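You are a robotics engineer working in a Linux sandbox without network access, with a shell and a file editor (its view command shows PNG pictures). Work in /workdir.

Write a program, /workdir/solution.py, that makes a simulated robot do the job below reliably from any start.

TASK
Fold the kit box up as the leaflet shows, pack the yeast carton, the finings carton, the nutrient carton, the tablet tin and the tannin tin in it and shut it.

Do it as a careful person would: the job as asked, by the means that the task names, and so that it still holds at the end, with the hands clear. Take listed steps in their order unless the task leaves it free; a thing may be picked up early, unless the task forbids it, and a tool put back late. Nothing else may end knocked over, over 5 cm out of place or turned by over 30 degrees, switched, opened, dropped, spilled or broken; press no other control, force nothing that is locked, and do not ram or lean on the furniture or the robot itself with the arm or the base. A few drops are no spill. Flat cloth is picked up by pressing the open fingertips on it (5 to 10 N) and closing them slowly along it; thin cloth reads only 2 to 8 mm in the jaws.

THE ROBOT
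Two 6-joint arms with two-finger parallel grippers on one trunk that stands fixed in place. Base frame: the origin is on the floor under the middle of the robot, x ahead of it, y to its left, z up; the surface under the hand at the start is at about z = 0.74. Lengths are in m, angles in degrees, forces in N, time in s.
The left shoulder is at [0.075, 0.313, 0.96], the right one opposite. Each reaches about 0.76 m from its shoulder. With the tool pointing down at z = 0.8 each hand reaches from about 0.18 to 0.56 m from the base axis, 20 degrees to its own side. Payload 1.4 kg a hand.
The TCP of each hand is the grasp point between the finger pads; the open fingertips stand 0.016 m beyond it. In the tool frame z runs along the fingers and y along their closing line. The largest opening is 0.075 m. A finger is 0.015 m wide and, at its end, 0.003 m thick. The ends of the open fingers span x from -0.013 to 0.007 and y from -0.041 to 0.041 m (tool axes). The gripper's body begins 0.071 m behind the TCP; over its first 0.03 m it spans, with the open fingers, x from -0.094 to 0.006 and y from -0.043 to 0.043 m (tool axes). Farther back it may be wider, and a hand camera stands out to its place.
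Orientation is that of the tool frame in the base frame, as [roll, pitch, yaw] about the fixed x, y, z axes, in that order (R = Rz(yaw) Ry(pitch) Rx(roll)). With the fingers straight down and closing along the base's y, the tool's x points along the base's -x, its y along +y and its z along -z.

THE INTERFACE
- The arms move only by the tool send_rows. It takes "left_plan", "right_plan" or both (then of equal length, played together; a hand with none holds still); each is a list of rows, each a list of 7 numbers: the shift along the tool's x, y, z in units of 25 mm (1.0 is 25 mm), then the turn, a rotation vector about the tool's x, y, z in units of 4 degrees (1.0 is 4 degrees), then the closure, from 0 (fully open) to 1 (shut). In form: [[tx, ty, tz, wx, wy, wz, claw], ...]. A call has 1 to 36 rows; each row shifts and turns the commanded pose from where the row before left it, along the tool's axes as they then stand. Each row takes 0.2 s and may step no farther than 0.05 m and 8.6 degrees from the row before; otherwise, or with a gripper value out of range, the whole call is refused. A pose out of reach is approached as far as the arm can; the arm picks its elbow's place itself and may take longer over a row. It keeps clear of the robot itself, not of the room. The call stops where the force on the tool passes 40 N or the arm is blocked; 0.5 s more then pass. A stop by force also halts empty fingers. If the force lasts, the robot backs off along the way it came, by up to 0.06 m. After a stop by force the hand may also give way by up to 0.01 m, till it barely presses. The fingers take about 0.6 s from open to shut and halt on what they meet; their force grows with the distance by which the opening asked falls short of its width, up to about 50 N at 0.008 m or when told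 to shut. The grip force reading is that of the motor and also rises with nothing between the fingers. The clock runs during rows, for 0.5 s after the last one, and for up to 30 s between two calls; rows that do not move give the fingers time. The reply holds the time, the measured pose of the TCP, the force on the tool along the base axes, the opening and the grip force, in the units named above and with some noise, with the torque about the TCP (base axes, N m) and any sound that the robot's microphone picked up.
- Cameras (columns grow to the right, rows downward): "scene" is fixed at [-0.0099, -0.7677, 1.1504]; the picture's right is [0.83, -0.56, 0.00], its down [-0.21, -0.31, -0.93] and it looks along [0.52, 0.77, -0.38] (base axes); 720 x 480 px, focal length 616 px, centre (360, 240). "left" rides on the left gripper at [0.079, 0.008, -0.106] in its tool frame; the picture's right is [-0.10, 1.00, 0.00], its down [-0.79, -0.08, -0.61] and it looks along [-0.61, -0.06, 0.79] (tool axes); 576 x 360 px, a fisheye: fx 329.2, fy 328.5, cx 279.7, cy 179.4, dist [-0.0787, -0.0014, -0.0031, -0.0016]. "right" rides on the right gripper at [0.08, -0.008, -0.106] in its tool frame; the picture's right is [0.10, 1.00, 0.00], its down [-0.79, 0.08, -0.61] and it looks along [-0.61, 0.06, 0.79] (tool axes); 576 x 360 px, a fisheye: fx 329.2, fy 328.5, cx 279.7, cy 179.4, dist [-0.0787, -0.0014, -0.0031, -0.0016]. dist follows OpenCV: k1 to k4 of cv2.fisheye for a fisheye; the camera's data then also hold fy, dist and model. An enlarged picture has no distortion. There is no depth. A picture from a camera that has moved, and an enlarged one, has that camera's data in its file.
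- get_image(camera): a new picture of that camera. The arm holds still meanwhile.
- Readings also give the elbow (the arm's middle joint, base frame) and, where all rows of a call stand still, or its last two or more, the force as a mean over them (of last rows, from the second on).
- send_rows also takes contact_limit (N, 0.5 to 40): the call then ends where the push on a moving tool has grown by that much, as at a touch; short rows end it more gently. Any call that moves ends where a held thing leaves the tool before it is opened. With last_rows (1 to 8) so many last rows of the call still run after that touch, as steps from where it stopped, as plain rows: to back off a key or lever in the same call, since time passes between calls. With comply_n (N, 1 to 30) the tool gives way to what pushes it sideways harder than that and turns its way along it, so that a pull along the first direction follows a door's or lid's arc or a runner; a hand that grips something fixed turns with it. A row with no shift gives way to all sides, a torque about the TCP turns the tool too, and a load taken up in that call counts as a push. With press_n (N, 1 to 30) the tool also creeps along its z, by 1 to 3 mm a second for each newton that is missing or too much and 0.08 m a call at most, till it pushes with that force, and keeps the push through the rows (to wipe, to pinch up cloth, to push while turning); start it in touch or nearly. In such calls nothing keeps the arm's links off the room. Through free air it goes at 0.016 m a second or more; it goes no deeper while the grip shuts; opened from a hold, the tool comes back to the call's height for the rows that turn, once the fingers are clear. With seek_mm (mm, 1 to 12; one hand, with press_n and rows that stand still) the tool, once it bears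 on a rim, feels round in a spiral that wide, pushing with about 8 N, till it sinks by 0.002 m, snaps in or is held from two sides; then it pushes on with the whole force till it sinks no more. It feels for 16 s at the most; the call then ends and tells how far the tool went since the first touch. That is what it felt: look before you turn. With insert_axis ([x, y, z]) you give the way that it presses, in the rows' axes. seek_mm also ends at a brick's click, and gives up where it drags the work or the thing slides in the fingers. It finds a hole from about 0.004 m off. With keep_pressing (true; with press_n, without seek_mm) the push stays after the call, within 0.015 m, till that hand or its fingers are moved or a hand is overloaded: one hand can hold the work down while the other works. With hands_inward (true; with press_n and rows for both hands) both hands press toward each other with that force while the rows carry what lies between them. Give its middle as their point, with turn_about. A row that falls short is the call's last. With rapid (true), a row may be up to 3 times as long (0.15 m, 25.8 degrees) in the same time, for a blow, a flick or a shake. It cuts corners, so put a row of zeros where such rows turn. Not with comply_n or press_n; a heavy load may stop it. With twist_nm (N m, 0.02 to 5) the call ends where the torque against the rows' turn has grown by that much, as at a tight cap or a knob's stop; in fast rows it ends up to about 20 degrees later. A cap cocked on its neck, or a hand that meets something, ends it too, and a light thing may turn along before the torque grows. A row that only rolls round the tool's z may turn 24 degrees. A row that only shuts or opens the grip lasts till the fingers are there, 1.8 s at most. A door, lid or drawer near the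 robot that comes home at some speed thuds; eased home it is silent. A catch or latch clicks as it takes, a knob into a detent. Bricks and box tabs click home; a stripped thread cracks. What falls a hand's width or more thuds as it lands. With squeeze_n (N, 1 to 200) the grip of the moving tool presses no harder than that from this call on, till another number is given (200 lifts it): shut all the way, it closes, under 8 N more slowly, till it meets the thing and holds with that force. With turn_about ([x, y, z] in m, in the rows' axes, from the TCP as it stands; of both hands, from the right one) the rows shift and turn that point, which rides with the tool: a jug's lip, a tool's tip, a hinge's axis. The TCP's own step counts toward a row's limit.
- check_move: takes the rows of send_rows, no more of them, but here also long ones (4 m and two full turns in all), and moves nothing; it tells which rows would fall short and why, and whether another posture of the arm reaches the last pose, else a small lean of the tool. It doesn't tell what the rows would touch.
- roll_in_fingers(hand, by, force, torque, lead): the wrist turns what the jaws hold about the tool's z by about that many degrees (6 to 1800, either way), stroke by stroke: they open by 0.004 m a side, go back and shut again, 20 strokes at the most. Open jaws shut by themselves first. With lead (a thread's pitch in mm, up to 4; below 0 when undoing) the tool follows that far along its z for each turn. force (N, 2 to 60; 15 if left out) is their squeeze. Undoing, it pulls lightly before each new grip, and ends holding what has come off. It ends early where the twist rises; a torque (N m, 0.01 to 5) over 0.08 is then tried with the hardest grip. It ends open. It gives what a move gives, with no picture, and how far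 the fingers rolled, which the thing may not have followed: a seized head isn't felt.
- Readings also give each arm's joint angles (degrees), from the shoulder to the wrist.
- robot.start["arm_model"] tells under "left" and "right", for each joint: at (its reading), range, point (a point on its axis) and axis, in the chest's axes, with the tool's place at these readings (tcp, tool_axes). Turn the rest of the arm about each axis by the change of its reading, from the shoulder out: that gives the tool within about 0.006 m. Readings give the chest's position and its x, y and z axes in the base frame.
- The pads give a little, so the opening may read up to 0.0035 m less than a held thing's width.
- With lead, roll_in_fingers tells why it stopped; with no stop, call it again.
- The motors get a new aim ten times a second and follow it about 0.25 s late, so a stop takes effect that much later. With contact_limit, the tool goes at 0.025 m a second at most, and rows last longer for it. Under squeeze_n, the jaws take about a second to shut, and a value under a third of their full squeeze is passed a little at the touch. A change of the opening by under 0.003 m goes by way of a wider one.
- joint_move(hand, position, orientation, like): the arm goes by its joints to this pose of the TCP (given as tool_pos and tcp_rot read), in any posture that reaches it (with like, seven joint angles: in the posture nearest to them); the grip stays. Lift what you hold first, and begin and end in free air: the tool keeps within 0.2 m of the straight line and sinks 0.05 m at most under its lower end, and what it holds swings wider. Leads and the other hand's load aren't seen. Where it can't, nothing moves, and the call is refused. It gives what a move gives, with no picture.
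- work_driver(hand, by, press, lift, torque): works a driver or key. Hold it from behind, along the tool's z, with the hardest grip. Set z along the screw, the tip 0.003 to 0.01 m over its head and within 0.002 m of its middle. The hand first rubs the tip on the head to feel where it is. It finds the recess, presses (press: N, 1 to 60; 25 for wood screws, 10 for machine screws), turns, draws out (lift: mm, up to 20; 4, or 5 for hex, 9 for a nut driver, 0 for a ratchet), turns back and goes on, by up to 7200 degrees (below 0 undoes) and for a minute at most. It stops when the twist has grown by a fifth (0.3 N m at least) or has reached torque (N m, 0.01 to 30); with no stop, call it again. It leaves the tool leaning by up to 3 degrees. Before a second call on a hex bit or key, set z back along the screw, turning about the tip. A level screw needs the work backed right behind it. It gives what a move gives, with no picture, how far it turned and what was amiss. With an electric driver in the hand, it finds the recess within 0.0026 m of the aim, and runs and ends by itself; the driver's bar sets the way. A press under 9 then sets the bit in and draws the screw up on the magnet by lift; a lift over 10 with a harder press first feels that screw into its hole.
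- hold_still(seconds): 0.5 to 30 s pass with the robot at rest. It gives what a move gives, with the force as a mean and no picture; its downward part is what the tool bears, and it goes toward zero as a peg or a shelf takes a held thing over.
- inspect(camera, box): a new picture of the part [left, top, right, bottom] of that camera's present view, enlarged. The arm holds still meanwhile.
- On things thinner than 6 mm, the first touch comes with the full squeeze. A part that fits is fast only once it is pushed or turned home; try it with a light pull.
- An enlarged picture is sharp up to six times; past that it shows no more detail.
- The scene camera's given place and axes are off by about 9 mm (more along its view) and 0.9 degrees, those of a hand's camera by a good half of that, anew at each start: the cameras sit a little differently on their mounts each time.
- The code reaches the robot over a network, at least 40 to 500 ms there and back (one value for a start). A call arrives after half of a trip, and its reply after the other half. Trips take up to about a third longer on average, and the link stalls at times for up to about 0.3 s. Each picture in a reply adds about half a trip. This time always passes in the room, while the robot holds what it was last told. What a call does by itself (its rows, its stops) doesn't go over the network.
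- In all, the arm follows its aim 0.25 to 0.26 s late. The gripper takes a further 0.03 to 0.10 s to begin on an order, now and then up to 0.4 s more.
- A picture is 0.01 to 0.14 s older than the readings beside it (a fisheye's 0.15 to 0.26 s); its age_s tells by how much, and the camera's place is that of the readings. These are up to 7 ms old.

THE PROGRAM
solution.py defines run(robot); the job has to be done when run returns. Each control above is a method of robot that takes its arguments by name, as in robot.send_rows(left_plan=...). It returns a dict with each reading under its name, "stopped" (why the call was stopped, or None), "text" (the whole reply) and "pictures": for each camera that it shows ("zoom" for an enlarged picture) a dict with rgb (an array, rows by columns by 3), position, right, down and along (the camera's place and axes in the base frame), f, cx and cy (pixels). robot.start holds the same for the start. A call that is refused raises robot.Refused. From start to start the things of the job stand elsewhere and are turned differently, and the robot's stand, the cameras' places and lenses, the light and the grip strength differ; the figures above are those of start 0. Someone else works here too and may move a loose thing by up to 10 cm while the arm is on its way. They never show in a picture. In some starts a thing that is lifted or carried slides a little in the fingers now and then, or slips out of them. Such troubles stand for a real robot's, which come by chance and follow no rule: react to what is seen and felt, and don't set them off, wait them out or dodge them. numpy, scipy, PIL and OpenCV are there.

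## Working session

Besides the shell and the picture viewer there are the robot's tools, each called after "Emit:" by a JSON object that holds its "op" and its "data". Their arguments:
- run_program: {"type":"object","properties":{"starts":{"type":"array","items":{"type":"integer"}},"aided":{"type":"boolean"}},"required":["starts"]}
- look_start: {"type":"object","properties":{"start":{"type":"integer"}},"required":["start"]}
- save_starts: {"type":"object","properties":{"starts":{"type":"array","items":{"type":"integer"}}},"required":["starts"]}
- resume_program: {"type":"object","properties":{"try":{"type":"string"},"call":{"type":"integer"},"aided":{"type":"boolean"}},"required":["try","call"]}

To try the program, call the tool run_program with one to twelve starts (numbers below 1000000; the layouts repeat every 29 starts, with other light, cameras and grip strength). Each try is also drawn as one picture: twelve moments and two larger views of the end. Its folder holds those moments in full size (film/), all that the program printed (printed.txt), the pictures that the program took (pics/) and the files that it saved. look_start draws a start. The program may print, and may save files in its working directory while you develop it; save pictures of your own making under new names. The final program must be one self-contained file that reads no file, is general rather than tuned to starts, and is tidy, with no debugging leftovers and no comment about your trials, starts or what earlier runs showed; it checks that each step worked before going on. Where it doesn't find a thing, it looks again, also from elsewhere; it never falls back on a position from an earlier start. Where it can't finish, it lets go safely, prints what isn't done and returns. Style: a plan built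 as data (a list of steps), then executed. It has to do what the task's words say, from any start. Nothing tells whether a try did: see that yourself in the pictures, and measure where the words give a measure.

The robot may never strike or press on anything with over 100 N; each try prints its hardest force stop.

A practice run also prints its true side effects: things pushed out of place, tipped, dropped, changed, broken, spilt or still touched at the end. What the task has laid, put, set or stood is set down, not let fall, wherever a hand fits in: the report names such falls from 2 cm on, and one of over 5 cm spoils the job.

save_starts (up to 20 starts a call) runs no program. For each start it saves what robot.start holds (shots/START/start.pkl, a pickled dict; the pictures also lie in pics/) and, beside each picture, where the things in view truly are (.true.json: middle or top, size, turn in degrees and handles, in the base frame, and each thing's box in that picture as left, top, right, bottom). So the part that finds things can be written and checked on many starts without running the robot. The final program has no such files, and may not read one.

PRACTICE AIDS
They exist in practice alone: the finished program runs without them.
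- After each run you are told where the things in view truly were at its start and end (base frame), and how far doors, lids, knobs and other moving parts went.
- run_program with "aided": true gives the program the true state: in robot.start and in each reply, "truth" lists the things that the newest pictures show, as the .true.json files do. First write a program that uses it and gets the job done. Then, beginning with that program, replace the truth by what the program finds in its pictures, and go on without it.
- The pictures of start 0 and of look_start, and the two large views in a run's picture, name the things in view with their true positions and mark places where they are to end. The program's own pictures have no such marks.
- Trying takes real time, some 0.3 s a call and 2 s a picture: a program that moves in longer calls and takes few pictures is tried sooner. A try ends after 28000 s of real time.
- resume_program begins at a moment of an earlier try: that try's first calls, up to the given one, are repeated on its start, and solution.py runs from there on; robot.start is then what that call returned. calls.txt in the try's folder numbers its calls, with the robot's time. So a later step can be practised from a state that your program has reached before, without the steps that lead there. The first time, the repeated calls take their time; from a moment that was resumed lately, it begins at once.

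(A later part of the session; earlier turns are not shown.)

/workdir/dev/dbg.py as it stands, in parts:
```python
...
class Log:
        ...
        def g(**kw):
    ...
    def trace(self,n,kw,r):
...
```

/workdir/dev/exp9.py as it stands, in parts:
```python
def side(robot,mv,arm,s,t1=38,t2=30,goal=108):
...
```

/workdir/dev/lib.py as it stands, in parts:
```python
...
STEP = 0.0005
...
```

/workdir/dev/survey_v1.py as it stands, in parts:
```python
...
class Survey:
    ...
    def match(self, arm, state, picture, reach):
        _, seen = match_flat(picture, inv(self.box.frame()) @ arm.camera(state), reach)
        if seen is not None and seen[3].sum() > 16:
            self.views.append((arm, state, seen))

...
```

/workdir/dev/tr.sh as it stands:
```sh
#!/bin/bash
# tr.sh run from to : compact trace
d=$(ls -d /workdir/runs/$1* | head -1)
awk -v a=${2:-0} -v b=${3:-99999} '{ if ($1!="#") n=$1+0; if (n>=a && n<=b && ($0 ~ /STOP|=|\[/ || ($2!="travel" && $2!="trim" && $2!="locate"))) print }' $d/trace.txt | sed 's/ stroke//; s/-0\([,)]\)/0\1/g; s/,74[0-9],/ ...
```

```bash
cd /workdir/dev; cat > roll.py <<'E'
import re,sys
run,s,lo,hi=sys.argv[1],sys.argv[2],int(sys.argv[3]),int(sys.argv[4])
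st=dict.fromkeys(['front','top','inner','fe+','fe-','side+','side-'],0); last=None
for l in open(f'../runs/{run}_start{s}/trace.txt'):
    if l.startswith('#'): continue
    n=int(l.split()[0]); ch={k:int(v) for k,v in re.findall(r' (top|inner|front|fe[+-]|side[+-])=(-?\d+)',l)}; st.update(ch)
    m=re.search(r'([LR])\((\S+)\) m\((\S+)\) z\((\S+)\) F\((\S+)\) o(\S+) g(\d+)',l)
    if lo<=n<=hi and (ch or 'STOP' in l or 'click' in l) and m:
        print(n,m[1],m[2].split(',',1)[1],'z'+m[4].split(',')[1],'F'+m[5].split(',',1)[1],'o'+m[6][:-2],'g'+m[7],'| f{front} t{top}/{inner} e{0}/{1} s{2}/{3}'.format(st['fe+'],st['fe-'],st['side+'],st['side-'],**st),'STOP' if 'STOP' in l else '','CLICK' if 'click' in l else '')
E
python3 roll.py 075 25 468 640; python3 -c "import mujoco" 2>&1 | tail -1
```

```text
468 L -68,57 z7 F-3,24 o37 g1 | f94 t13/73 e115/106 s68/78  
469 L -68,55 z6 F-3,26 o37 g1 | f94 t13/75 e115/106 s68/78  
470 L -70,51 z6 F-2,28 o37 g1 | f94 t13/76 e115/106 s68/78  
471 L -68,57 z2 F-1,7 o29 g1 | f91 t13/79 e112/92 s68/78  
472 L -71,57 z1 F1,7 o26 g4 | f89 t13/81 e109/90 s68/78  
473 L -74,57 z1 F3,11 o22 g4 | f88 t13/84 e102/90 s79/78  
474 L -76,57 z1 F4,11 o19 g7 | f86 t13/86 e98/90 s79/78  
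475 L -70,65 z5 F-2,0 o36 g0 | f82 t10/75 e88/88 s79/78  
476 L -73,5 z3 F3,3 o37 g2 | f90 t21/126 e90/90 s79/86  
477 L -66,8 z2 F-1,1 o37 g2 | f88 t16/118 e90/90 s79/86  
478 L -69,5 z-1 F3,-9 o32 g39 | f90 t8/131 e90/90 s87/86  
479 L -69,4 z-2 F2,-2 o30 g43 | f90 t11/131 e90/90 s87/86  
481 L -68,2 z2 F8,-2 o30 g50 | f90 t11/134 e90/90 s87/86  
482 L -70,7 z-1 F-3,-3 o27 g6 | f90 t20/134 e90/90 s88/86  
483 L -74,17 z-5 F-5,-1 o15 g46 | f90 t42/127 e90/90 s88/86  
484 L -67,18 z1 F2,0 o34 g1 | f88 t27/116 e90/90 s88/86  
485 R 67,72 z-28 F-2,-1 o0 g10 | f88 t27/116 e90/90 s88/88  
486 L -83,88 z0 F1,0 o33 g0 | f53 t18/79 e79/81 s88/82  
487 R 445,175 z-0 F-0,-0 o0 g10 | f53 t18/79 e79/81 s79/82  
504 L -75,65 z53 F-2,0 o66 g2 | f73 t18/76 e84/85 s79/79  
505 L -69,70 z58 F-3,-1 o66 g2 | f84 t16/73 e95/88 s79/79  
506 L -73,64 z59 F-2,2 o43 g1 | f88 t16/73 e95/88 s79/79  
508 L -75,50 z47 F-2,-1 o41 g0 | f79 t16/73 e87/88 s79/79  
509 L -74,48 z38 F-1,1 o39 g1 | f79 t16/81 e90/88 s79/79  
510 L -72,48 z28 F-1,5 o38 g2 | f82 t16/83 e94/90 s79/79  
511 L -69,47 z18 F-1,8 o38 g2 | f88 t16/85 e102/98 s82/79  
513 L -80,26 z4 F1,4 o38 g2 | f88 t31/119 e90/90 s86/79  
514 L -78,3 z3 F1,2 o38 g1 | f90 t31/124 e90/90 s86/79  
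515 L -68,9 z2 F-1,1 o37 g1 | f88 t27/112 e90/90 s86/79  
516 L -72,7 z0 F1,-6 o26 g1 | f90 t31/124 e90/90 s86/79 STOP 
519 L -73,8 z-0 F2,0 o25 g1 | f90 t31/125 e90/90 s86/79  
520 L -78,8 z-2 F-2,-0 o8 g52 | f90 t57/122 e90/90 s88/79  
521 L -78,7 z-1 F-2,-0 o9 g17 | f90 t55/122 e90/90 s88/79  
522 R 50,9 z-29 F-1,2 o0 g10 | f90 t57/122 e90/90 s88/79 STOP 
523 L -77,7 z-1 F0,-1 o12 g3 | f90 t57/119 e90/90 s88/79 STOP 
524 L -78,7 z-1 F-1,0 o8 g13 | f90 t58/121 e90/90 s88/88  
530 R -90,54 z-50 F6,14 o0 g10 | f90 t58/120 e90/90 s88/88  
531 R -90,54 z-50 F6,19 o0 g9 | f90 t60/120 e90/90 s88/88  
563 L -67,7 z-1 F-0,1 o34 g1 | f87 t42/103 e90/90 s88/88  
567 L -23,127 z4 F3,-0 o74 g0 | f53 t33/77 e81/81 s82/82  
583 L -76,63 z53 F-2,0 o65 g1 | f70 t31/72 e85/85 s82/82  
584 L -70,68 z58 F-3,-0 o65 g1 | f81 t31/72 e89/89 s82/82  
585 L -74,60 z59 F-2,2 o42 g0 | f86 t31/71 e89/89 s82/82  
587 L -73,55 z48 F-2,-2 o41 g1 | f84 t31/71 e89/89 s82/82  
588 L -76,48 z37 F-1,-1 o39 g2 | f74 t31/72 e86/86 s82/82  
589 L -73,46 z28 F-2,5 o38 g1 | f79 t29/76 e92/93 s82/82  
590 L -75,33 z16 F1,3 o38 g2 | f85 t35/95 e89/89 s82/86  
591 L -81,20 z4 F-0,2 o38 g1 | f89 t45/111 e89/89 s82/86  
592 L -78,2 z3 F-1,3 o37 g0 | f89 t45/114 e89/89 s82/86  
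593 L -66,5 z2 F-1,1 o38 g0 | f87 t42/98 e89/89 s82/86  
594 L -73,2 z0 F0,-4 o29 g1 | f89 t42/114 e89/89 s82/86 STOP 
598 L -78,4 z-1 F-1,1 o8 g42 | f89 t58/122 e89/89 s82/86  
599 L -78,4 z-1 F-1,5 o9 g8 | f89 t58/122 e89/89 s82/88  
600 R 65,79 z-28 F0,-2 o0 g9 | f89 t58/120 e89/89 s82/88  
601 R -14,97 z-77 F-0,1 o0 g10 | f89 t58/120 e89/89 s88/88  
602 R -43,88 z-73 F1,2 o0 g10 | f89 t59/120 e89/89 s88/88  
619 R -91,48 z-54 F8,27 o0 g10 | f89 t60/120 e89/89 s88/88  
622 L -78,4 z-1 F-0,2 o10 g8 | f89 t56/122 e89/89 s88/88  
623 L -78,4 z-1 F-1,3 o8 g45 | f89 t58/122 e89/89 s88/88  
626 R -45,86 z-49 F0,1 o0 g10 | f89 t58/120 e89/89 s88/88  
630 R -85,55 z-50 F1,7 o0 g10 | f89 t59/120 e89/89 s88/88  
638 L -82,4 z-1 F-1,5 o33 g0 | f89 t52/117 e89/89 s88/88  
640 L -66,95 z-0 F-0,-2 o34 g4 | f87 t42/103 e89/89 s88/88  
```

```bash
cd /workdir/dev; cat > sd2.py <<'E'
import re,sys
for s in sys.argv[2:]:
    out=[];step=0
    for l in open(f'../runs/{sys.argv[1]}_start{s}/trace.txt'):
        m=re.match(r'# STEP (\d+)',l)
        if m:
            step=int(m[1])
            if step>4: break
            out.append(f'|S{step}')
        if not l.startswith('#'):
            for k,v in re.findall(r' side([+-])=(-?\d+)',l):
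                if int(v)>45: out.append(k+v)
    print(s,' '.join(out))
E
python3 sd2.py 075 21 22 23 24 25 26 27 28 16 20 3 10
```

```text
21 |S0 -51 -75 -86 -99 -135 -141 -88 -81 +51 +68 +78 +90 +115 +131 +134 +84 +75 |S1 +80 +78 +68 |S2 -83 -77 |S3 -80 -73 -70 |S4 +76 +75 +66 +71 +75
22 |S0 -70 -46 -47 -60 -94 -118 -133 -137 -80 -78 -72 -76 +54 +58 +60 +73 +46 +46 +74 +89 +101 +118 +133 +81 +74 |S1 +82 +75 +68 |S2 -80 -79 -83 -77 |S3 -72 -69 |S4 +75 +63 +50 -73 +53 +50 +56 +53 +50 +64 +55 +57
23 |S0 -56 -84 -87 -98 -121 -134 -141 -89 -79 +56 +79 +93 +122 +126 +136 +139 +84 +79 |S1 +76 +82 +85 +73 |S2 -77 -73 |S3 -83 -73 -67 |S4 +78 +73 +68 +64 +62 +66 +65 +63 -66 +66 +63
24 |S0 +55 +79 +94 +128 +130 +139 +87 +78 +76 -50 -76 -86 -105 -134 -138 -85 -78 |S1 +77 +84 +81 +71 |S2 -81 -77 |S3 -84 -87 -89 -92 -74 -86 -78 -82 -75 -71 |S4 -80 -82 -70 -74 +79 +74 +69
25 |S0 -52 -78 -88 -132 -139 -141 -89 -81 -79 +55 +66 +77 +93 +107 +121 +84 +66 +79 +117 +125 +83 +70 +113 +134 +136 +120 +79 |S1 +72 +67 |S2 +65 -83 -87 -80 |S3 -74 -72 |S4 +76 +66 +64 +72 +74
26 |S0 +57 +64 +72 +79 +117 +119 +122 +82 +69 +112 +133 +146 +83 +81 -52 -78 -87 -103 -135 -138 -142 -90 -82 |S1 +78 +82 +84 +76 |S2 -80 -76 |S3 -86 -75 |S4 +80 +77
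27 |S0 +56 +79 +90 +122 +125 +138 +140 +88 +80 +77 -62 -59 -87 -105 -121 -130 -83 -72 |S1 +84 +82 +75 |S2 -79 -74 -70 |S3 -77 -72 -66 |S4 +81 +78 +75
28 |S0 -56 -78 -90 -126 -137 -141 -87 -81 +51 +74 +86 +122 +133 +138 +84 +78 |S1 +84 +82 +78 |S2 -84 -78 |S3 -80 -76 -74 |S4 +68 +62
16 |S0 -62 -88 -112 -114 -130 -140 -89 -78 +65 +72 +82 +102 +135 +85 +74 |S1 +78 +92 +74 |S2 -83 -91 -78 |S3 -74 -70 |S4 +79 +77 +72
20 |S0 +64 +72 +82 +102 +134 +84 +73 -57 -77 -86 -101 -139 -143 -88 -81 |S1 +80 +78 +72 |S2 -82 -88 -77 |S3 -80 -75 |S4 +76 +70 +67
3 |S0 -61 -72 -84 -108 -114 -128 -84 -70 -116 -136 -140 -144 -83 +52 +72 +80 +89 +107 +139 +142 +92 +84 +83 |S1 +86 +79 +74 |S2 -81 |S3 -84 -73 |S4 +76 +82 +79 +76
10 |S0 +52 +77 +87 +90 +100 +138 +142 +88 +80 +78 +77 -51 -66 -74 -87 -122 -128 -132 -83 -73 |S1 +84 +74 |S2 +71 -78 -69 -64 |S3 -78 -72 -65 |S4 +70 +77 +70
```

```bash
cd /workdir/dev; python3 roll.py 075 26 460 760 | cut -c1-90; grep -n "heard" ../runs/075_start26/trace.txt | cut -c1-200
```

```text
478 L -145,27 z28 F-3,1 o2 g53 | f0 t48/15 e75/71 s77/75  
479 L -119,81 z-3 F-6,-4 o2 g53 | f33 t41/13 e75/71 s77/75  
480 L -129,54 z11 F3,-0 o36 g0 | f13 t43/17 e75/71 s77/75  
492 L -139,40 z20 F-3,1 o2 g53 | f13 t45/14 e75/71 s77/75  
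493 L -116,80 z-3 F-6,-5 o2 g53 | f40 t36/12 e75/71 s77/75  
494 L -130,50 z11 F3,-1 o36 g0 | f17 t41/16 e75/71 s77/75  
509 L -138,43 z18 F-3,1 o1 g46 | f17 t41/14 e75/71 s77/75  
510 L -114,83 z-4 F-6,-3 o1 g46 | f42 t35/12 e75/71 s77/75  
511 L -132,51 z9 F3,-0 o35 g0 | f19 t41/16 e75/71 s77/75  
528 R -101,3 z2 F-2,17 o55 g12 | f21 t61/16 e75/71 s77/75  
529 R -105,3 z2 F-1,15 o46 g8 | f24 t59/16 e75/71 s77/75  
530 R -108,14 z-15 F-0,5 o47 g1 | f35 t54/16 e75/71 s77/75 STOP 
531 L -725,182 z0 F0,-0 o75 g0 | f50 t59/16 e75/74 s77/75  
532 R -106,8 z-6 F-2,7 o45 g3 | f27 t56/16 e75/74 s77/75  
533 R -106,53 z3 F1,-2 o69 g0 | f23 t46/16 e75/74 s77/75  
544 R 3,22 z0 F-1,0 o8 g0 | f23 t46/16 e75/74 s75/75  
560 L -89,46 z45 F-3,-3 o66 g1 | f38 t46/16 e75/74 s75/75  
561 L -77,60 z48 F-2,-4 o66 g2 | f63 t46/16 e80/80 s73/75  
562 L -76,64 z53 F-3,0 o66 g2 | f67 t46/16 e80/80 s73/75  
563 L -71,66 z58 F-3,1 o66 g1 | f78 t44/16 e86/86 s73/75  
564 L -78,55 z57 F-2,1 o43 g2 | f78 t44/18 e86/86 s73/75  
565 L -72,55 z48 F-3,-1 o40 g1 | f85 t44/18 e96/96 s73/75  
566 L -69,54 z39 F-3,3 o39 g1 | f85 t52/20 e100/100 s77/75  
568 L -69,51 z29 F-2,6 o38 g1 | f85 t58/25 e104/104 s80/75  
570 L -74,36 z17 F1,5 o38 g2 | f84 t84/36 e89/89 s90/75  
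571 L -75,36 z5 F-1,9 o38 g1 | f85 t81/49 e89/89 s90/75  
572 L -78,9 z3 F1,6 o38 g2 | f89 t96/63 e89/89 s90/75  
573 L -66,18 z3 F-3,1 o38 g2 | f89 t90/50 e89/89 s90/75  
574 L -71,19 z1 F-3,-1 o26 g1 | f89 t94/59 e89/89 s90/75 STOP 
578 L -77,26 z-0 F-1,-4 o8 g53 | f89 t70/110 e89/89 s88/75  
579 L -77,29 z-0 F-1,-0 o12 g29 | f90 t70/99 e91/91 s88/75  
580 L -78,30 z-1 F-1,-3 o8 g53 | f90 t70/111 e91/91 s88/75  
581 L -77,33 z-0 F-1,0 o11 g25 | f90 t70/100 e91/91 s88/75  
582 L -78,34 z-1 F-1,-2 o8 g52 | f90 t68/112 e91/91 s88/75  
583 L -77,36 z-0 F0,0 o11 g22 | f90 t71/101 e91/91 s88/75  
584 L -78,37 z-1 F-1,-0 o9 g43 | f90 t69/105 e91/91 s88/75  
585 R 73,60 z-28 F0,-2 o0 g41 | f90 t69/111 e90/90 s88/75  
586 R -46,80 z-55 F-2,1 o0 g41 | f90 t69/111 e90/90 s88/88  
597 L -79,40 z-1 F-1,-1 o10 g16 | f90 t71/103 e90/90 s88/88  
598 L -78,40 z-0 F1,-1 o8 g42 | f90 t68/112 e90/90 s88/88  
599 L -80,42 z-1 F-1,0 o10 g10 | f90 t72/100 e90/90 s88/88  
600 L -79,43 z-0 F1,0 o8 g43 | f90 t68/112 e90/90 s88/88  
601 L -79,44 z-0 F-1,0 o10 g10 | f90 t64/106 e90/90 s88/88  
602 L -80,44 z-1 F-1,-0 o8 g41 | f90 t64/117 e90/90 s88/88  
605 R -77,66 z-46 F0,0 o0 g41 | f90 t62/117 e90/90 s88/88  
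612 L -79,47 z-1 F1,-1 o13 g3 | f88 t60/89 e90/90 s88/88  
613 L -79,48 z-1 F1,-0 o7 g50 | f90 t60/120 e90/90 s88/88  
614 L -87,55 z-0 F0,-0 o7 g0 | f53 t50/66 e85/85 s87/87  
621 R -99,51 z-56 F-0,8 o0 g41 | f48 t52/66 e85/85 s87/87  
624 R -103,48 z-55 F-4,14 o0 g41 | f48 t56/62 e85/85 s87/87  
625 R -102,70 z-54 F0,-1 o0 g40 | f44 t52/62 e81/81 s84/84  
642 L -72,71 z54 F-2,-0 o66 g0 | f78 t45/62 e88/91 s84/84  
643 L -68,74 z59 F-2,1 o66 g1 | f86 t45/62 e89/89 s84/84  
644 L -77,60 z59 F-1,2 o43 g0 | f81 t45/62 e89/89 s84/84  
646 L -78,43 z37 F-4,3 o39 g3 | f69 t45/65 e89/90 s84/84  
647 L -77,38 z27 F-2,3 o37 g1 | f75 t46/77 e89/89 s84/90  
648 L -72,38 z17 F-4,8 o37 g1 | f75 t46/78 e89/89 s84/90  
649 L -82,2 z3 F-1,1 o38 g1 | f89 t65/100 e89/89 s89/90  
650 L -77,2 z3 F-5,6 o38 g0 | f89 t65/96 e89/89 s89/90  
651 L -70,3 z2 F-3,1 o38 g1 | f87 t65/84 e89/89 s89/90  
652 L -72,7 z1 F-0,-3 o25 g1 | f87 t63/96 e89/89 s89/90  
653 L -78,6 z-0 F-4,1 o8 g53 | f90 t70/110 e89/89 s89/90  
659 R 68,69 z-24 F-0,-2 o0 g41 | f90 t72/109 e89/89 s89/90  
660 R -48,90 z-55 F-1,-0 o0 g41 | f90 t72/109 e89/89 s89/88  
665 R -89,50 z-55 F3,16 o0 g40 | f90 t73/109 e89/89 s89/88  
666 R -90,49 z-55 F4,22 o0 g40 | f90 t73/106 e89/89 s89/88  
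667 R -89,51 z-56 F1,-1 o0 g41 | f90 t73/106 e89/89 s89/88 STOP 
670 L -79,6 z-0 F-2,0 o8 g25 | f90 t75/106 e89/89 s89/88  
672 L -79,7 z-1 F-2,-0 o10 g2 | f90 t75/105 e89/89 s89/88  
675 L -79,9 z-1 F-2,-0 o8 g53 | f90 t75/106 e89/89 s89/88  
685 L -78,24 z-0 F-0,-1 o9 g5 | f90 t73/106 e89/89 s89/88  
687 L -78,36 z-0 F-1,-2 o9 g18 | f90 t70/108 e89/89 s89/88  
692 R -41,93 z-55 F-1,1 o0 g41 | f90 t70/110 e89/89 s89/88  
700 R -64,59 z-52 F-0,-2 o0 g41 | f90 t68/112 e89/89 s89/88  
702 L -69,67 z1 F1,-0 o34 g0 | f53 t49/67 e85/85 s86/86  
718 L -82,67 z52 F-1,1 o66 g1 | f63 t47/64 e85/85 s86/85  
719 L -74,74 z58 F-1,1 o66 g1 | f78 t47/64 e88/92 s86/85  
720 L -75,72 z60 F-1,1 o43 g0 | f83 t47/64 e88/88 s86/85  
721 L -55,87 z53 F-1,-1 o40 g0 | f52 t47/64 e82/81 s86/82  
723 L -60,73 z41 F-2,7 o38 g0 | f52 t47/64 e82/83 s86/82  
725 L -58,72 z32 F0,10 o36 g0 | f52 t47/66 e82/83 s86/84 STOP 
728 L -56,71 z33 F2,17 o36 g0 | f52 t47/68 e84/83 s86/86 STOP 
731 L -54,64 z21 F1,17 o36 g0 | f52 t51/72 e88/88 s86/90 STOP 
734 L -54,63 z21 F3,18 o37 g0 | f52 t51/72 e88/88 s86/90 STOP 
737 L -58,55 z9 F3,19 o36 g0 | f50 t51/72 e88/88 s86/90  
742 L -63,52 z3 F-1,17 o29 g0 | f48 t51/72 e88/88 s86/90  
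746 L -81,48 z3 F-6,4 o35 g1 | f40 t51/69 e83/84 s86/87  
747 L -119,4 z-5 F0,20 o37 g0 | f0 t51/71 e75/74 s86/82  
749 L -122,5 z-9 F-5,2 o26 g3 | f0 t57/71 e75/74 s86/82  
750 L -134,7 z-12 F-6,6 o2 g53 | f0 t53/50 e73/74 s86/82  
751 L -144,6 z-14 F-6,13 o33 g0 | f0 t53/57 e73/74 s86/82  
753 L -107,77 z-2 F0,-1 o34 g0 | f13 t53/57 e73/74 s86/82  
754 R 269,181 z2 F1,-1 o0 g41 | f13 t53/57 e73/74 s84/82  
```

```bash
cd /workdir/dev; python3 roll.py 075 3 357 600 | cut -c1-90; python3 roll.py 075 23 430 640 | cut -c1-90
```

```text
376 R -99,69 z-22 F-2,-4 o1 g51 | f59 t41/10 e78/78 s76/73  
377 R -123,58 z-3 F1,0 o36 g0 | f27 t44/10 e78/72 s76/73  
386 R -84,44 z46 F-3,-2 o66 g1 | f39 t44/10 e78/72 s76/73  
387 R -79,55 z47 F-0,-4 o66 g2 | f55 t44/10 e78/76 s76/73  
388 R -78,59 z52 F-1,-3 o66 g3 | f59 t44/10 e78/78 s76/73  
389 R -74,64 z57 F-2,-2 o66 g2 | f72 t44/10 e84/83 s76/73  
390 R -96,52 z54 F-8,2 o53 g40 | f41 t63/32 e78/72 s76/73  
391 R -88,53 z45 F-13,5 o53 g40 | f49 t63/32 e78/75 s76/73  
392 R -81,54 z37 F-12,8 o53 g39 | f57 t63/32 e84/87 s76/73  
393 R -75,52 z28 F-9,11 o53 g39 | f65 t63/32 e96/99 s76/73  
394 R -68,50 z19 F-6,14 o53 g38 | f74 t63/35 e109/113 s78/73  
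395 R -63,47 z9 F-3,16 o52 g35 | f80 t63/38 e119/124 s85/73  
396 R -64,46 z9 F-3,16 o52 g34 | f80 t63/40 e119/124 s85/73  
397 R -61,40 z7 F-2,29 o49 g35 | f84 t36/74 e89/127 s85/73  
398 R -63,38 z7 F-2,30 o46 g35 | f84 t18/93 e89/124 s85/73  
399 R -63,38 z7 F-2,33 o45 g36 | f84 t10/102 e89/122 s85/73  
400 R -63,39 z5 F-4,9 o44 g39 | f86 t2/109 e89/122 s85/73  
401 R -63,39 z5 F0,5 o44 g38 | f86 t2/109 e89/120 s85/73  
402 R -64,39 z5 F2,5 o44 g37 | f86 t2/111 e89/119 s85/73  
404 R -67,39 z7 F-1,0 o44 g36 | f82 t-1/114 e89/88 s85/73  
405 R -68,10 z6 F-0,15 o46 g15 | f73 t13/84 e87/87 s85/73 STOP 
406 L 35,5 z-16 F0,7 o0 g31 | f73 t6/92 e87/87 s85/73  
410 R -74,7 z1 F-1,-0 o46 g44 | f70 t12/92 e87/87 s85/73  
414 R -74,8 z5 F1,0 o46 g43 | f66 t12/92 e85/86 s85/73  
415 R -76,6 z1 F-2,-0 o45 g43 | f68 t15/92 e85/86 s85/73  
416 R -79,5 z-4 F-1,-0 o45 g44 | f70 t18/92 e85/86 s85/73  
417 R -80,8 z0 F-1,-0 o40 g50 | f66 t18/70 e85/86 s82/73  
418 L 37,68 z-16 F-2,-1 o0 g31 | f60 t21/70 e84/84 s82/73  
419 R -82,92 z1 F1,-2 o40 g50 | f46 t21/70 e80/80 s82/82  
420 L 747,182 z1 F-0,0 o0 g31 | f46 t21/70 e80/80 s71/82  
421 R -60,147 z1 F-0,0 o74 g0 | f44 t21/68 e78/80 s71/82  
436 R -78,56 z47 F1,-0 o65 g1 | f58 t21/68 e78/82 s71/80  
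437 R -74,62 z53 F-0,-1 o65 g1 | f70 t21/65 e84/85 s71/80  
438 R -70,64 z58 F-1,0 o65 g1 | f78 t21/63 e94/86 s71/78  
439 R -77,54 z58 F-1,1 o42 g0 | f76 t21/63 e87/86 s71/78  
440 R -75,53 z48 F-4,-0 o41 g1 | f78 t21/63 e90/86 s73/78  
441 R -72,53 z39 F-2,3 o39 g2 | f82 t21/63 e97/86 s73/78  
442 R -70,53 z29 F-1,6 o37 g2 | f85 t21/65 e103/88 s75/78  
443 R -71,52 z29 F-1,5 o37 g2 | f85 t23/65 e103/88 s75/78  
444 R -71,52 z18 F-0,11 o37 g2 | f85 t23/72 e106/90 s79/78  
445 R -73,50 z17 F1,9 o37 g2 | f85 t23/74 e106/88 s80/78  
446 R -69,48 z8 F3,12 o37 g3 | f91 t26/74 e114/97 s85/78  
447 R -74,46 z6 F3,9 o37 g3 | f86 t29/84 e89/89 s85/78  
448 R -71,18 z4 F4,8 o37 g2 | f89 t41/104 e89/89 s85/78  
449 R -70,15 z2 F1,2 o37 g1 | f89 t44/104 e89/89 s85/78  
450 R -71,14 z2 F0,4 o25 g3 | f89 t48/108 e89/89 s85/78 STOP 
451 L 34,5 z-16 F1,7 o0 g31 | f89 t48/108 e89/89 s87/78  
454 R -73,9 z1 F2,2 o25 g1 | f89 t52/107 e89/89 s87/78  
455 R -80,7 z-1 F-0,2 o8 g51 | f91 t58/121 e89/89 s87/78  
456 R -80,7 z-1 F-1,6 o9 g7 | f91 t61/119 e89/89 s87/78  
457 L 44,70 z-16 F1,-1 o0 g31 | f91 t61/119 e89/89 s87/88  
481 L -97,57 z-56 F4,11 o0 g31 | f91 t64/116 e89/89 s87/88 STOP 
488 R -79,3 z0 F1,1 o9 g4 | f91 t62/118 e89/89 s87/88  
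505 R -78,3 z-0 F-0,4 o34 g0 | f89 t56/106 e89/89 s87/88  
507 R -65,89 z-0 F1,-2 o34 g4 | f87 t49/96 e89/89 s87/88  
509 R -48,146 z0 F0,0 o74 g0 | f51 t29/70 e82/82 s83/83  
522 R -75,63 z53 F1,-2 o66 g2 | f70 t29/70 e85/85 s81/83  
523 R -71,67 z58 F-1,-0 o66 g1 | f81 t29/70 e88/88 s81/83  
525 R -75,52 z48 F-3,-1 o40 g1 | f79 t29/70 e88/88 s81/83  
526 R -76,47 z38 F-3,1 o39 g2 | f74 t29/75 e88/88 s81/83  
527 R -75,45 z28 F-2,3 o38 g3 | f77 t29/78 e90/90 s81/83  
528 R -74,41 z17 F-0,4 o38 g1 | f80 t34/84 e88/90 s86/83  
529 R -75,34 z6 F1,3 o38 g1 | f84 t42/92 e88/90 s88/83  
530 R -73,12 z4 F1,2 o37 g1 | f87 t52/99 e88/90 s88/83  
532 R -71,9 z1 F1,2 o27 g0 | f87 t52/107 e88/90 s88/83  
533 R -79,8 z-1 F-0,2 o8 g51 | f90 t59/121 e90/90 s88/83  
534 R -79,7 z-1 F-1,4 o9 g6 | f90 t61/118 e90/90 s88/83  
535 L 43,74 z-17 F-3,-0 o0 g31 | f90 t61/118 e90/90 s88/88  
584 R -67,6 z-1 F-0,3 o34 g2 | f87 t51/96 e90/90 s88/88  
586 R -66,92 z-1 F1,-2 o34 g4 | f87 t49/96 e90/90 s88/88  
588 R -1,135 z-22 F-0,-0 o74 g0 | f51 t29/71 e82/82 s83/83  
595 R 0,22 z-0 F-0,1 o2 g22 | f51 t29/71 e83/82 s85/83  
598 R 1,24 z0 F-0,1 o36 g0 | f51 t29/71 e82/82 s83/83  
430 L -147,26 z31 F-3,1 o2 g57 | f0 t41/18 e75/74 s63/69  
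431 L -122,79 z0 F-6,-4 o2 g58 | f27 t41/16 e75/74 s63/69  
432 L -133,55 z14 F2,-1 o35 g0 | f10 t41/20 e75/74 s63/69  
463 L -143,37 z22 F-3,1 o2 g58 | f10 t41/18 e75/74 s63/69  
464 L -118,80 z-2 F-6,-3 o2 g58 | f34 t37/16 e75/74 s63/69  
465 L -130,54 z11 F3,-1 o36 g0 | f13 t40/20 e75/74 s63/69  
474 L -98,39 z43 F-4,-3 o66 g1 | f24 t40/20 e75/74 s63/69  
475 L -69,70 z50 F-1,-3 o66 g2 | f76 t40/20 e87/85 s63/69  
476 L -74,68 z53 F-2,1 o66 g1 | f74 t40/20 e85/83 s63/69  
478 L -80,56 z58 F-2,1 o43 g1 | f78 t40/20 e90/88 s63/69  
479 L -71,56 z49 F-2,-2 o41 g0 | f86 t40/20 e102/100 s63/69  
481 L -70,55 z39 F-3,3 o39 g0 | f86 t47/23 e106/104 s63/71  
483 L -68,53 z29 F-1,6 o37 g2 | f87 t52/26 e113/110 s63/75  
485 L -61,56 z20 F1,11 o37 g0 | f92 t55/28 e124/120 s63/80 STOP 
488 L -62,55 z20 F3,13 o37 g1 | f92 t55/28 e124/120 s63/80 STOP 
491 L -66,50 z8 F2,15 o38 g2 | f92 t62/31 e126/120 s63/86  
493 L -65,50 z6 F-2,22 o37 g1 | f92 t64/31 e126/122 s63/86  
494 L -68,45 z5 F-2,24 o37 g2 | f92 t64/31 e126/122 s63/88  
495 L -68,45 z5 F0,24 o37 g1 | f92 t64/31 e128/122 s63/88  
496 L -64,49 z3 F-1,14 o32 g19 | f92 t64/36 e128/122 s63/90  
497 L -78,49 z1 F4,11 o26 g2 | f81 t78/36 e101/89 s63/88  
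499 L -79,48 z1 F3,12 o21 g19 | f81 t76/40 e100/89 s63/88  
500 L -81,54 z3 F-5,3 o36 g0 | f86 t63/28 e92/92 s63/84  
501 L -76,1 z4 F3,9 o38 g2 | f89 t95/64 e90/90 s63/90  
502 L -75,2 z1 F-2,2 o38 g1 | f89 t95/63 e90/90 s63/90  
503 L -68,3 z2 F1,-2 o28 g4 | f89 t95/63 e90/90 s63/90 STOP 
504 R 52,7 z-26 F1,8 o0 g0 | f89 t93/68 e90/90 s63/90  
505 R 52,7 z-26 F2,16 o0 g0 | f89 t93/70 e90/90 s63/90  
506 L -70,4 z1 F2,-3 o23 g8 | f89 t91/71 e90/90 s63/90  
507 L -77,5 z-1 F-1,0 o8 g58 | f90 t70/110 e90/90 s63/88  
514 R 69,76 z-24 F-1,-0 o0 g0 | f90 t70/110 e90/90 s88/88  
524 L -78,5 z-1 F1,-0 o10 g2 | f90 t73/107 e90/90 s88/88  
526 L -78,6 z-1 F1,-0 o8 g30 | f90 t74/107 e90/90 s88/88  
528 L -78,6 z-1 F-0,-0 o10 g3 | f90 t74/105 e90/90 s88/88  
540 L -77,9 z-1 F-1,-0 o8 g55 | f90 t74/107 e90/90 s88/88  
544 L -77,11 z-1 F-1,0 o8 g57 | f90 t73/107 e90/90 s88/88  
555 L -77,14 z-1 F-1,-1 o8 g57 | f90 t73/108 e90/90 s88/88  
556 L -66,17 z-0 F-0,-0 o34 g0 | f87 t67/80 e90/90 s88/88  
558 L -74,84 z-2 F-1,-1 o34 g0 | f58 t50/62 e85/85 s85/85  
559 R 309,185 z0 F-1,-1 o0 g0 | f53 t50/62 e82/82 s83/83  
572 L -76,63 z53 F-3,0 o66 g2 | f71 t45/58 e88/87 s83/83  
573 L -70,67 z58 F-2,0 o66 g2 | f84 t43/58 e98/90 s83/83  
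574 L -74,63 z59 F-2,2 o43 g0 | f89 t43/58 e93/93 s83/83  
575 L -70,58 z49 F-3,0 o41 g0 | f89 t43/58 e91/91 s82/83  
576 L -71,58 z49 F-3,-0 o41 g0 | f88 t43/58 e91/91 s82/83  
577 L -76,46 z38 F-4,3 o39 g2 | f74 t41/58 e88/88 s82/83  
578 L -70,43 z29 F-1,4 o39 g5 | f82 t39/65 e97/97 s82/83  
579 L -78,22 z15 F-0,3 o38 g2 | f86 t61/87 e89/89 s89/83  
580 L -81,8 z3 F-2,1 o38 g1 | f88 t72/91 e89/89 s89/83  
581 L -77,1 z3 F-4,4 o37 g0 | f88 t72/89 e89/89 s89/83  
582 L -69,3 z2 F-3,1 o37 g0 | f88 t68/81 e89/89 s89/83  
583 L -70,5 z1 F-0,-1 o26 g1 | f88 t68/92 e89/89 s89/83  
584 L -78,4 z-0 F2,6 o8 g58 | f90 t70/110 e89/89 s89/83  
587 L -78,2 z-0 F-2,5 o8 g58 | f90 t75/105 e89/89 s89/83  
591 R 68,75 z-26 F-1,-2 o0 g0 | f90 t75/105 e89/89 s89/89  
606 L -78,1 z-0 F-3,4 o9 g5 | f90 t77/103 e89/89 s89/89  
611 L -78,2 z0 F1,7 o8 g57 | f90 t79/102 e89/89 s89/89  
616 R -99,55 z-36 F7,14 o0 g0 | f90 t79/102 e89/89 s89/89  CLICK
618 L -84,2 z-0 F-3,4 o33 g0 | f90 t79/100 e89/89 s89/89  
```

```bash
cd /workdir/dev; ./tr.sh 075_start23 506 556 150 | grep -v "sight\| view\|goal" | sed 's/ play / /'; ./tr.sh 075_start23 584 619 150 | grep -v "sight\| view\|goal" | sed 's/ play / /'
```

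```text
506 L(3,-70,4) m(2,7,-6) z(0,1) F(0,2,-3) o23.8 g8 top=91 inner=71
507 L(3,-77,5) m(4,-1,1) z(0,-1) F(0,-1,0) o8.2 g58 box=308,-204,-175,0 front=90 top=70 inner=110 side-=88
508 L(2,-77,5) m(3,-1,0) z(-1,-1) F(-1,1,0) o8.8 g26
509 L(3,-78,5) m(3,-2,0) z(0,-1) F(-1,1,-2) o8.8 g27
510 L(3,-77,5) m(3,-1,0) z(-1,-1) F(-1,2,-1) o8.2 g58
511 L(2,-77,5) m(3,-1,0) z(-1,-1) F(-1,2,0) o8.2 g58
512 L(2,-78,5) m(4,-2,0) z(-1,-1) F(0,1,-1) o9.0 g21
513 L(2,-78,6) m(4,-2,0) z(-1,-1) F(-1,1,0) o8.9 g21
514 R(-9,69,76) m(-4,1,1) z(0,-24) F(0,-1,0) o0.0 g0 side+=88
# ridge [0.13] -0.13 0.02
515 R(-83,-47,103) m(-5,-2,8) z(16,-49) F(3,0,0) o0.0 g0
516 R(-78,-84,71) m(1,0,2) z(16,-50) F(0,1,1) o0.0 g0
517 R(-77,-87,70) m(0,-1,1) z(16,-50) F(0,1,1) o0.0 g0
518 R(-79,-86,54) m(0,-2,0) z(16,-51) F(0,0,3) o0.0 g0
519 R(-78,-87,52) m(0,-3,-2) z(16,-51) F(0,2,10) o0.0 g0
520 R(-78,-87,52) m(0,-3,-3) z(16,-51) F(-1,2,15) o0.0 g0
521 R(-78,-87,51) m(0,-4,-3) z(16,-51) F(-1,5,23) o0.0 g0
522 R(-74,-87,66) m(4,-3,-3) z(17,-51) F(0,0,-1) o0.0 g0
523 L(3,-78,5) m(4,-3,0) z(0,-1) F(0,1,0) o9.0 g20
524 L(3,-78,5) m(4,-4,0) z(0,-1) F(0,1,0) o10.2 g2 box=307,-202,-175,0 top=73 inner=107
525 L(3,-78,5) m(5,-4,0) z(0,-1) F(0,0,1) o8.4 g58
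526 L(3,-78,6) m(4,-5,0) z(0,-1) F(0,1,0) o8.7 g30 top=74
527 L(3,-78,6) m(4,-5,0) z(0,-1) F(0,0,1) o8.5 g58
528 L(3,-78,6) m(4,-5,0) z(0,-1) F(0,0,0) o10.1 g3 inner=105
529 L(3,-79,6) m(4,-6,0) z(0,-1) F(1,-1,0) o8.6 g55
530 R(-82,-54,124) m(4,-1,-6) z(18,-50) F(0,0,0) o0.0 g0
# ridge [0.13] -0.14 0.02
531 R(-73,-46,89) m(3,1,-3) z(17,-49) F(1,0,1) o0.0 g0
532 R(-78,-88,67) m(-1,0,-1) z(16,-50) F(0,1,0) o0.0 g0
533 R(-74,-87,53) m(3,0,1) z(17,-50) F(0,1,5) o0.0 g0
534 R(-75,-89,51) m(3,-1,-1) z(17,-50) F(0,2,10) o0.0 g0
535 R(-74,-87,50) m(3,0,-2) z(17,-50) F(0,4,16) o0.0 g0
536 R(-74,-88,50) m(3,-1,-2) z(17,-50) F(-1,5,23) o0.0 g0
537 R(-70,-88,65) m(6,-1,-2) z(17,-51) F(1,0,-2) o0.0 g0
538 L(3,-78,8) m(5,-5,0) z(0,-1) F(1,-1,0) o8.5 g55
539 L(3,-77,8) m(4,-5,0) z(0,-1) F(0,0,0) o9.6 g5 box=307,-200,-175,0
540 L(4,-77,9) m(4,-4,1) z(0,-1) F(0,-1,0) o8.2 g55 inner=107
541 L(3,-77,10) m(4,-4,0) z(0,-1) F(0,0,0) o10.5 g0
542 L(3,-78,11) m(3,-4,0) z(0,-1) F(0,-1,0) o8.7 g54 box=308,-202,-175,0
543 L(3,-78,11) m(3,-3,0) z(0,-1) F(0,-1,0) o9.4 g9
544 L(3,-77,11) m(3,-3,1) z(0,-1) F(1,-1,0) o8.3 g57 top=73
545 R(-82,-63,126) m(0,-2,-3) z(18,-51) F(0,0,0) o0.0 g0
# ridge [0.15] -0.13 0.00
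546 R(-58,-44,90) m(3,-2,-4) z(1,-55) F(-2,1,-2) o0.0 g0
547 R(-61,-81,67) m(1,0,-2) z(0,-55) F(0,1,1) o0.0 g0
548 R(-59,-82,66) m(2,0,-2) z(0,-55) F(-3,1,-1) o0.0 g0
549 R(-62,-82,69) m(0,0,1) z(0,-55) F(0,0,-2) o0.0 g0
550 R(-61,-83,57) m(1,-1,3) z(0,-55) F(1,1,5) o0.0 g0
551 R(-63,-82,54) m(1,-2,0) z(0,-55) F(1,1,10) o0.0 g0 box=307,-203,-174,1
552 R(-63,-82,54) m(1,-2,-1) z(0,-55) F(0,4,16) o0.0 g0
553 R(-63,-83,53) m(1,-2,-1) z(0,-55) F(0,6,23) o0.0 g0
554 R(-65,-82,74) m(-3,-3,4) z(-1,-56) F(0,1,-2) o0.0 g0 box=309,-202,-174,1
555 L(4,-77,14) m(3,-3,0) z(0,-1) F(0,-1,-1) o8.3 g57 inner=108
556 L(4,-66,17) m(2,1,3) z(0,0) F(0,0,0) o34.5 g0 box=310,-195,-175,0 front=87 top=67 inner=80
584 L(1,-78,4) m(-1,-1,0) z(-1,0) F(-3,2,6) o8.2 g58 front=90 top=70 inner=110
585 L(1,-78,2) m(-1,-1,-2) z(-1,0) F(-1,-1,5) o9.0 g24
586 L(1,-78,2) m(-1,-1,0) z(-1,0) F(-1,-1,6) o9.0 g24
587 L(1,-78,2) m(-1,-1,0) z(-1,0) F(0,-2,5) o8.7 g58 top=75 inner=105
588 L(1,-78,2) m(-1,-1,0) z(-1,0) F(1,-3,5) o8.6 g58
589 L(1,-78,2) m(-1,-1,0) z(-1,0) F(0,-2,5) o9.4 g6
590 L(1,-78,1) m(-1,-1,0) z(-1,0) F(1,-4,4) o8.6 g57
591 R(0,68,75) m(-5,2,1) z(0,-26) F(0,-1,-2) o0.0 g0 side-=89
# ridge [0.13] -0.18 0.02
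592 R(76,-50,95) m(-1,-1,0) z(12,-34) F(-2,2,0) o0.0 g0
593 R(77,-78,75) m(1,11,5) z(12,-33) F(0,1,0) o0.0 g0
594 reseat joint_move
595 R(77,-78,77) m(1,11,21) z(12,-34) F(-1,1,1) o0.0 g0
596 reseat joint_move
597 R(76,-80,77) m(0,11,21) z(12,-34) F(0,1,1) o0.0 g0
598 reseat joint_move
599 R(76,-79,77) m(0,11,22) z(12,-34) F(1,1,1) o0.0 g0
600 reseat joint_move
601 R(75,-80,78) m(0,10,23) z(12,-34) F(0,0,0) o0.0 g0
602 reseat joint_move
603 R(75,-79,74) m(-1,11,4) z(11,-34) F(1,0,0) o0.0 g0
604 reseat joint_move
605 L(1,-78,2) m(-1,-1,0) z(-1,0) F(0,-2,6) o8.5 g57
606 L(1,-78,1) m(-1,-1,0) z(-1,0) F(1,-3,4) o9.4 g5 top=77 inner=103
607 L(1,-78,2) m(-1,-1,0) z(-1,0) F(-1,-1,6) o8.5 g57
608 L(0,-78,1) m(-1,0,0) z(-1,0) F(0,-1,5) o8.7 g32 box=308,-198,-174,0
609 L(-1,-79,1) m(-2,0,0) z(-1,0) F(1,-2,5) o8.7 g32
610 L(0,-78,1) m(-1,0,0) z(-1,0) F(0,-1,5) o8.6 g26
611 L(-2,-78,2) m(-1,0,0) z(-1,0) F(-1,1,7) o8.3 g57 top=79 inner=102
612 R(61,-62,147) m(-5,0,5) z(10,-34) F(0,-1,-1) o0.0 g0
# ridge [0.06] -0.20 0.00
613 R(67,-61,95) m(-1,-1,3) z(-1,-36) F(-1,1,-1) o0.0 g0
614 R(70,-101,67) m(2,0,0) z(0,-36) F(0,1,1) o0.0 g0
615 R(67,-101,68) m(-1,0,1) z(-1,-36) F(-1,2,-1) o0.0 g0
616 R(72,-99,55) m(3,0,3) z(1,-36) F(1,7,14) o0.0 g0 [heard: click, click]
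617 R(63,-101,69) m(-7,-2,2) z(0,-36) F(0,1,-1) o0.0 g0
618 L(-1,-84,2) m(0,-1,0) z(0,0) F(1,-3,4) o33.9 g0 box=308,-202,-173,0 inner=100
619 R(54,-81,134) m(-7,3,-1) z(-2,-35) F(-1,-1,-4) o0.0 g1
```

```bash
cd /workdir/dev; python3 roll.py 075 26 760 880 | cut -c1-90; grep -l "heard: click" ../runs/0[5-7]*/trace.txt | while read f; do echo $f; grep -B3 "heard: click" $f | grep -v "^#" | cut -c1-150 | tail -4; done | tail -70
```

```text
767 R -103,3 z2 F-4,17 o56 g8 | f13 t63/57 e73/74 s84/82  
768 R -107,4 z1 F-5,16 o48 g10 | f13 t69/57 e75/74 s84/82  
769 R -103,24 z-38 F-1,2 o48 g2 | f50 t59/53 e86/90 s84/82 STOP 
771 R -108,12 z-13 F-0,4 o45 g2 | f26 t59/57 e75/74 s84/82  
772 R -113,56 z0 F-0,-1 o69 g0 | f23 t54/57 e75/74 s84/82  
783 R 1,27 z0 F1,0 o2 g23 | f23 t54/57 e75/74 s81/82  
796 L -111,33 z45 F-3,2 o65 g0 | f25 t54/67 e78/78 s81/82  
797 L -86,50 z46 F-2,-3 o66 g1 | f44 t47/64 e78/78 s81/82  
798 L -76,61 z48 F-1,-4 o66 g2 | f65 t44/61 e88/88 s81/82  
799 L -76,64 z53 F-3,2 o65 g1 | f69 t44/61 e91/91 s81/82  
801 L -82,50 z57 F-2,1 o43 g1 | f69 t44/61 e85/85 s81/82  
803 L -76,44 z38 F-5,1 o39 g4 | f72 t41/66 e89/89 s83/82  
804 L -72,42 z28 F-4,3 o39 g0 | f78 t41/71 e89/89 s85/82 STOP 
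805 R 51,5 z-25 F1,12 o0 g41 | f78 t45/70 e89/89 s85/82  
806 R 50,12 z-26 F2,6 o0 g41 | f78 t45/73 e89/89 s86/82 STOP 
807 R 52,6 z-25 F0,12 o0 g41 | f76 t45/71 e89/89 s86/82  
810 L -69,33 z18 F-4,5 o37 g2 | f80 t46/82 e89/89 s90/82  
812 L -81,3 z4 F-1,1 o38 g0 | f89 t68/97 e89/89 s90/82  
813 L -77,2 z3 F-5,6 o37 g0 | f89 t68/95 e89/89 s90/82  
814 L -67,3 z3 F-3,1 o37 g1 | f86 t63/81 e89/89 s90/82  
815 L -71,3 z2 F1,-3 o26 g1 | f88 t61/98 e89/89 s90/82  
816 L -78,3 z0 F3,4 o8 g53 | f90 t68/112 e89/89 s90/82  
817 L -78,3 z0 F-1,6 o9 g9 | f90 t71/109 e89/89 s90/82  
822 R 64,70 z-25 F-0,-1 o0 g41 | f90 t72/109 e89/89 s90/82  
823 R -49,92 z-55 F-2,-0 o0 g41 | f90 t72/108 e89/89 s90/88  
830 R -96,47 z-58 F4,25 o0 g41 | f90 t74/108 e89/89 s90/88  
831 R -94,56 z-58 F1,-2 o0 g41 | f90 t74/106 e89/89 s90/88  
835 L -78,3 z0 F-1,3 o8 g30 | f90 t75/106 e89/89 s90/88  
836 L -78,3 z1 F-0,5 o8 g53 | f90 t75/104 e89/89 s90/88  
847 R -77,52 z-44 F5,22 o0 g41 | f90 t77/104 e89/89 s90/88  
868 L -82,3 z-0 F-1,2 o33 g0 | f90 t77/103 e89/89 s90/88  
../runs/059_start12/trace.txt
469 run L(-4,-80,62) m(-1,-4,-9) z(1,-1) F(-2,2,-0) o0.2 g46 inner=101
470 trim L(-4,-77,65) m(-1,-1,-5) z(0,-0) F(-0,-0,-1) o0.2 g45 top=78
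471 trim L(-4,-75,73) m(-1,2,2) z(-0,0) F(-2,2,-1) o0.2 g45
472 run L(-3,-75,52) m(-0,0,-1) z(-0,-0) F(1,-2,9) o0.2 g45 top=81 inner=98 [heard: click, click]
../runs/063_start12/trace.txt
454 trim R(86,-78,69) m(2,0,-2) z(1,-45) F(2,1,0) o0.0 g0
455 trim R(87,-79,71) m(3,-0,-0) z(1,-46) F(1,-0,0) o0.0 g0
456 press_rid R(84,-79,57) m(1,-2,-0) z(0,-46) F(-0,-1,4) o0.0 g0
457 press_rid R(85,-78,55) m(2,-2,-1) z(1,-46) F(0,-1,8) o0.0 g0 [heard: click, click]
../runs/073_start13/trace.txt
683 lock_fron L(24,-80,1) m(1,-1,-3) z(-1,-1) F(-1,3,0) o8.6 g23
684 squeeze L(24,-78,2) m(0,1,1) z(-1,0) F(-1,2,7) o8.6 g23
685 lock_fron L(24,-79,2) m(0,-0,-1) z(-1,-0) F(-1,2,1) o8.6 g27 inner=101 top=80
686 squeeze L(24,-78,2) m(0,1,0) z(-1,-0) F(-0,1,2) o8.5 g54 [heard: click, click]
../runs/073_start3/trace.txt
732 lock_fron R(-10,-65,2) m(-7,8,-2) z(-1,2) F(1,0,10) o37.9 g2
733 lock_fron R(-10,-70,3) m(-7,4,-6) z(-1,1) F(-0,-1,0) o27.4 g8 inner=60
734 squeeze R(-10,-79,3) m(-7,0,1) z(-1,0) F(0,-1,9) o8.7 g33 box=357,-291,742,-8,0 be-=66 side-=88 front=90 top=70 inner=110
735 lock_fron R(-9,-79,3) m(-6,-1,-0) z(-1,-1) F(1,-0,6) o8.7 g24 top=81 inner=100 [heard: click, click]
../runs/073_start7/trace.txt
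720 press_rid R(74,-98,53) m(-8,1,0) z(-2,-36) F(0,5,28) o0.3 g0 inner=101
721 press_rid R(79,-101,69) m(-3,-2,2) z(-0,-37) F(1,-1,-1) o0.3 g0
722 squeeze L(0,-78,3) m(1,0,0) z(0,-0) F(0,-3,4) o8.6 g57
723 lock_fron L(1,-78,2) m(1,2,-1) z(0,0) F(-0,-1,3) o8.9 g28 box=424,-144,741,-144,0 top=80 [heard: click, click]
../runs/075_start21/trace.txt
495 play L(2,-78,10) m(1,0,0) z(-0,-1) F(-1,1,0) o8.2 g42
496 play L(2,-78,10) m(0,0,-0) z(-0,-1) F(-1,2,-0) o8.8 g30 top=77 inner=103
497 play L(2,-78,10) m(0,0,0) z(-0,-1) F(-1,2,0) o8.8 g31
498 play L(2,-78,11) m(0,0,1) z(-0,-1) F(-1,1,-1) o9.1 g7 top=81 inner=100 [heard: click, click]
../runs/075_start23/trace.txt
613 play R(67,-61,95) m(-1,-1,3) z(-1,-36) F(-1,1,-1) o0.0 g0
614 play R(70,-101,67) m(2,-0,-0) z(0,-36) F(0,1,1) o0.0 g0
615 play R(67,-101,68) m(-1,-0,1) z(-1,-36) F(-1,2,-1) o0.0 g0
616 play R(72,-99,55) m(3,0,3) z(1,-36) F(1,7,14) o0.0 g0 [heard: click, click]
```

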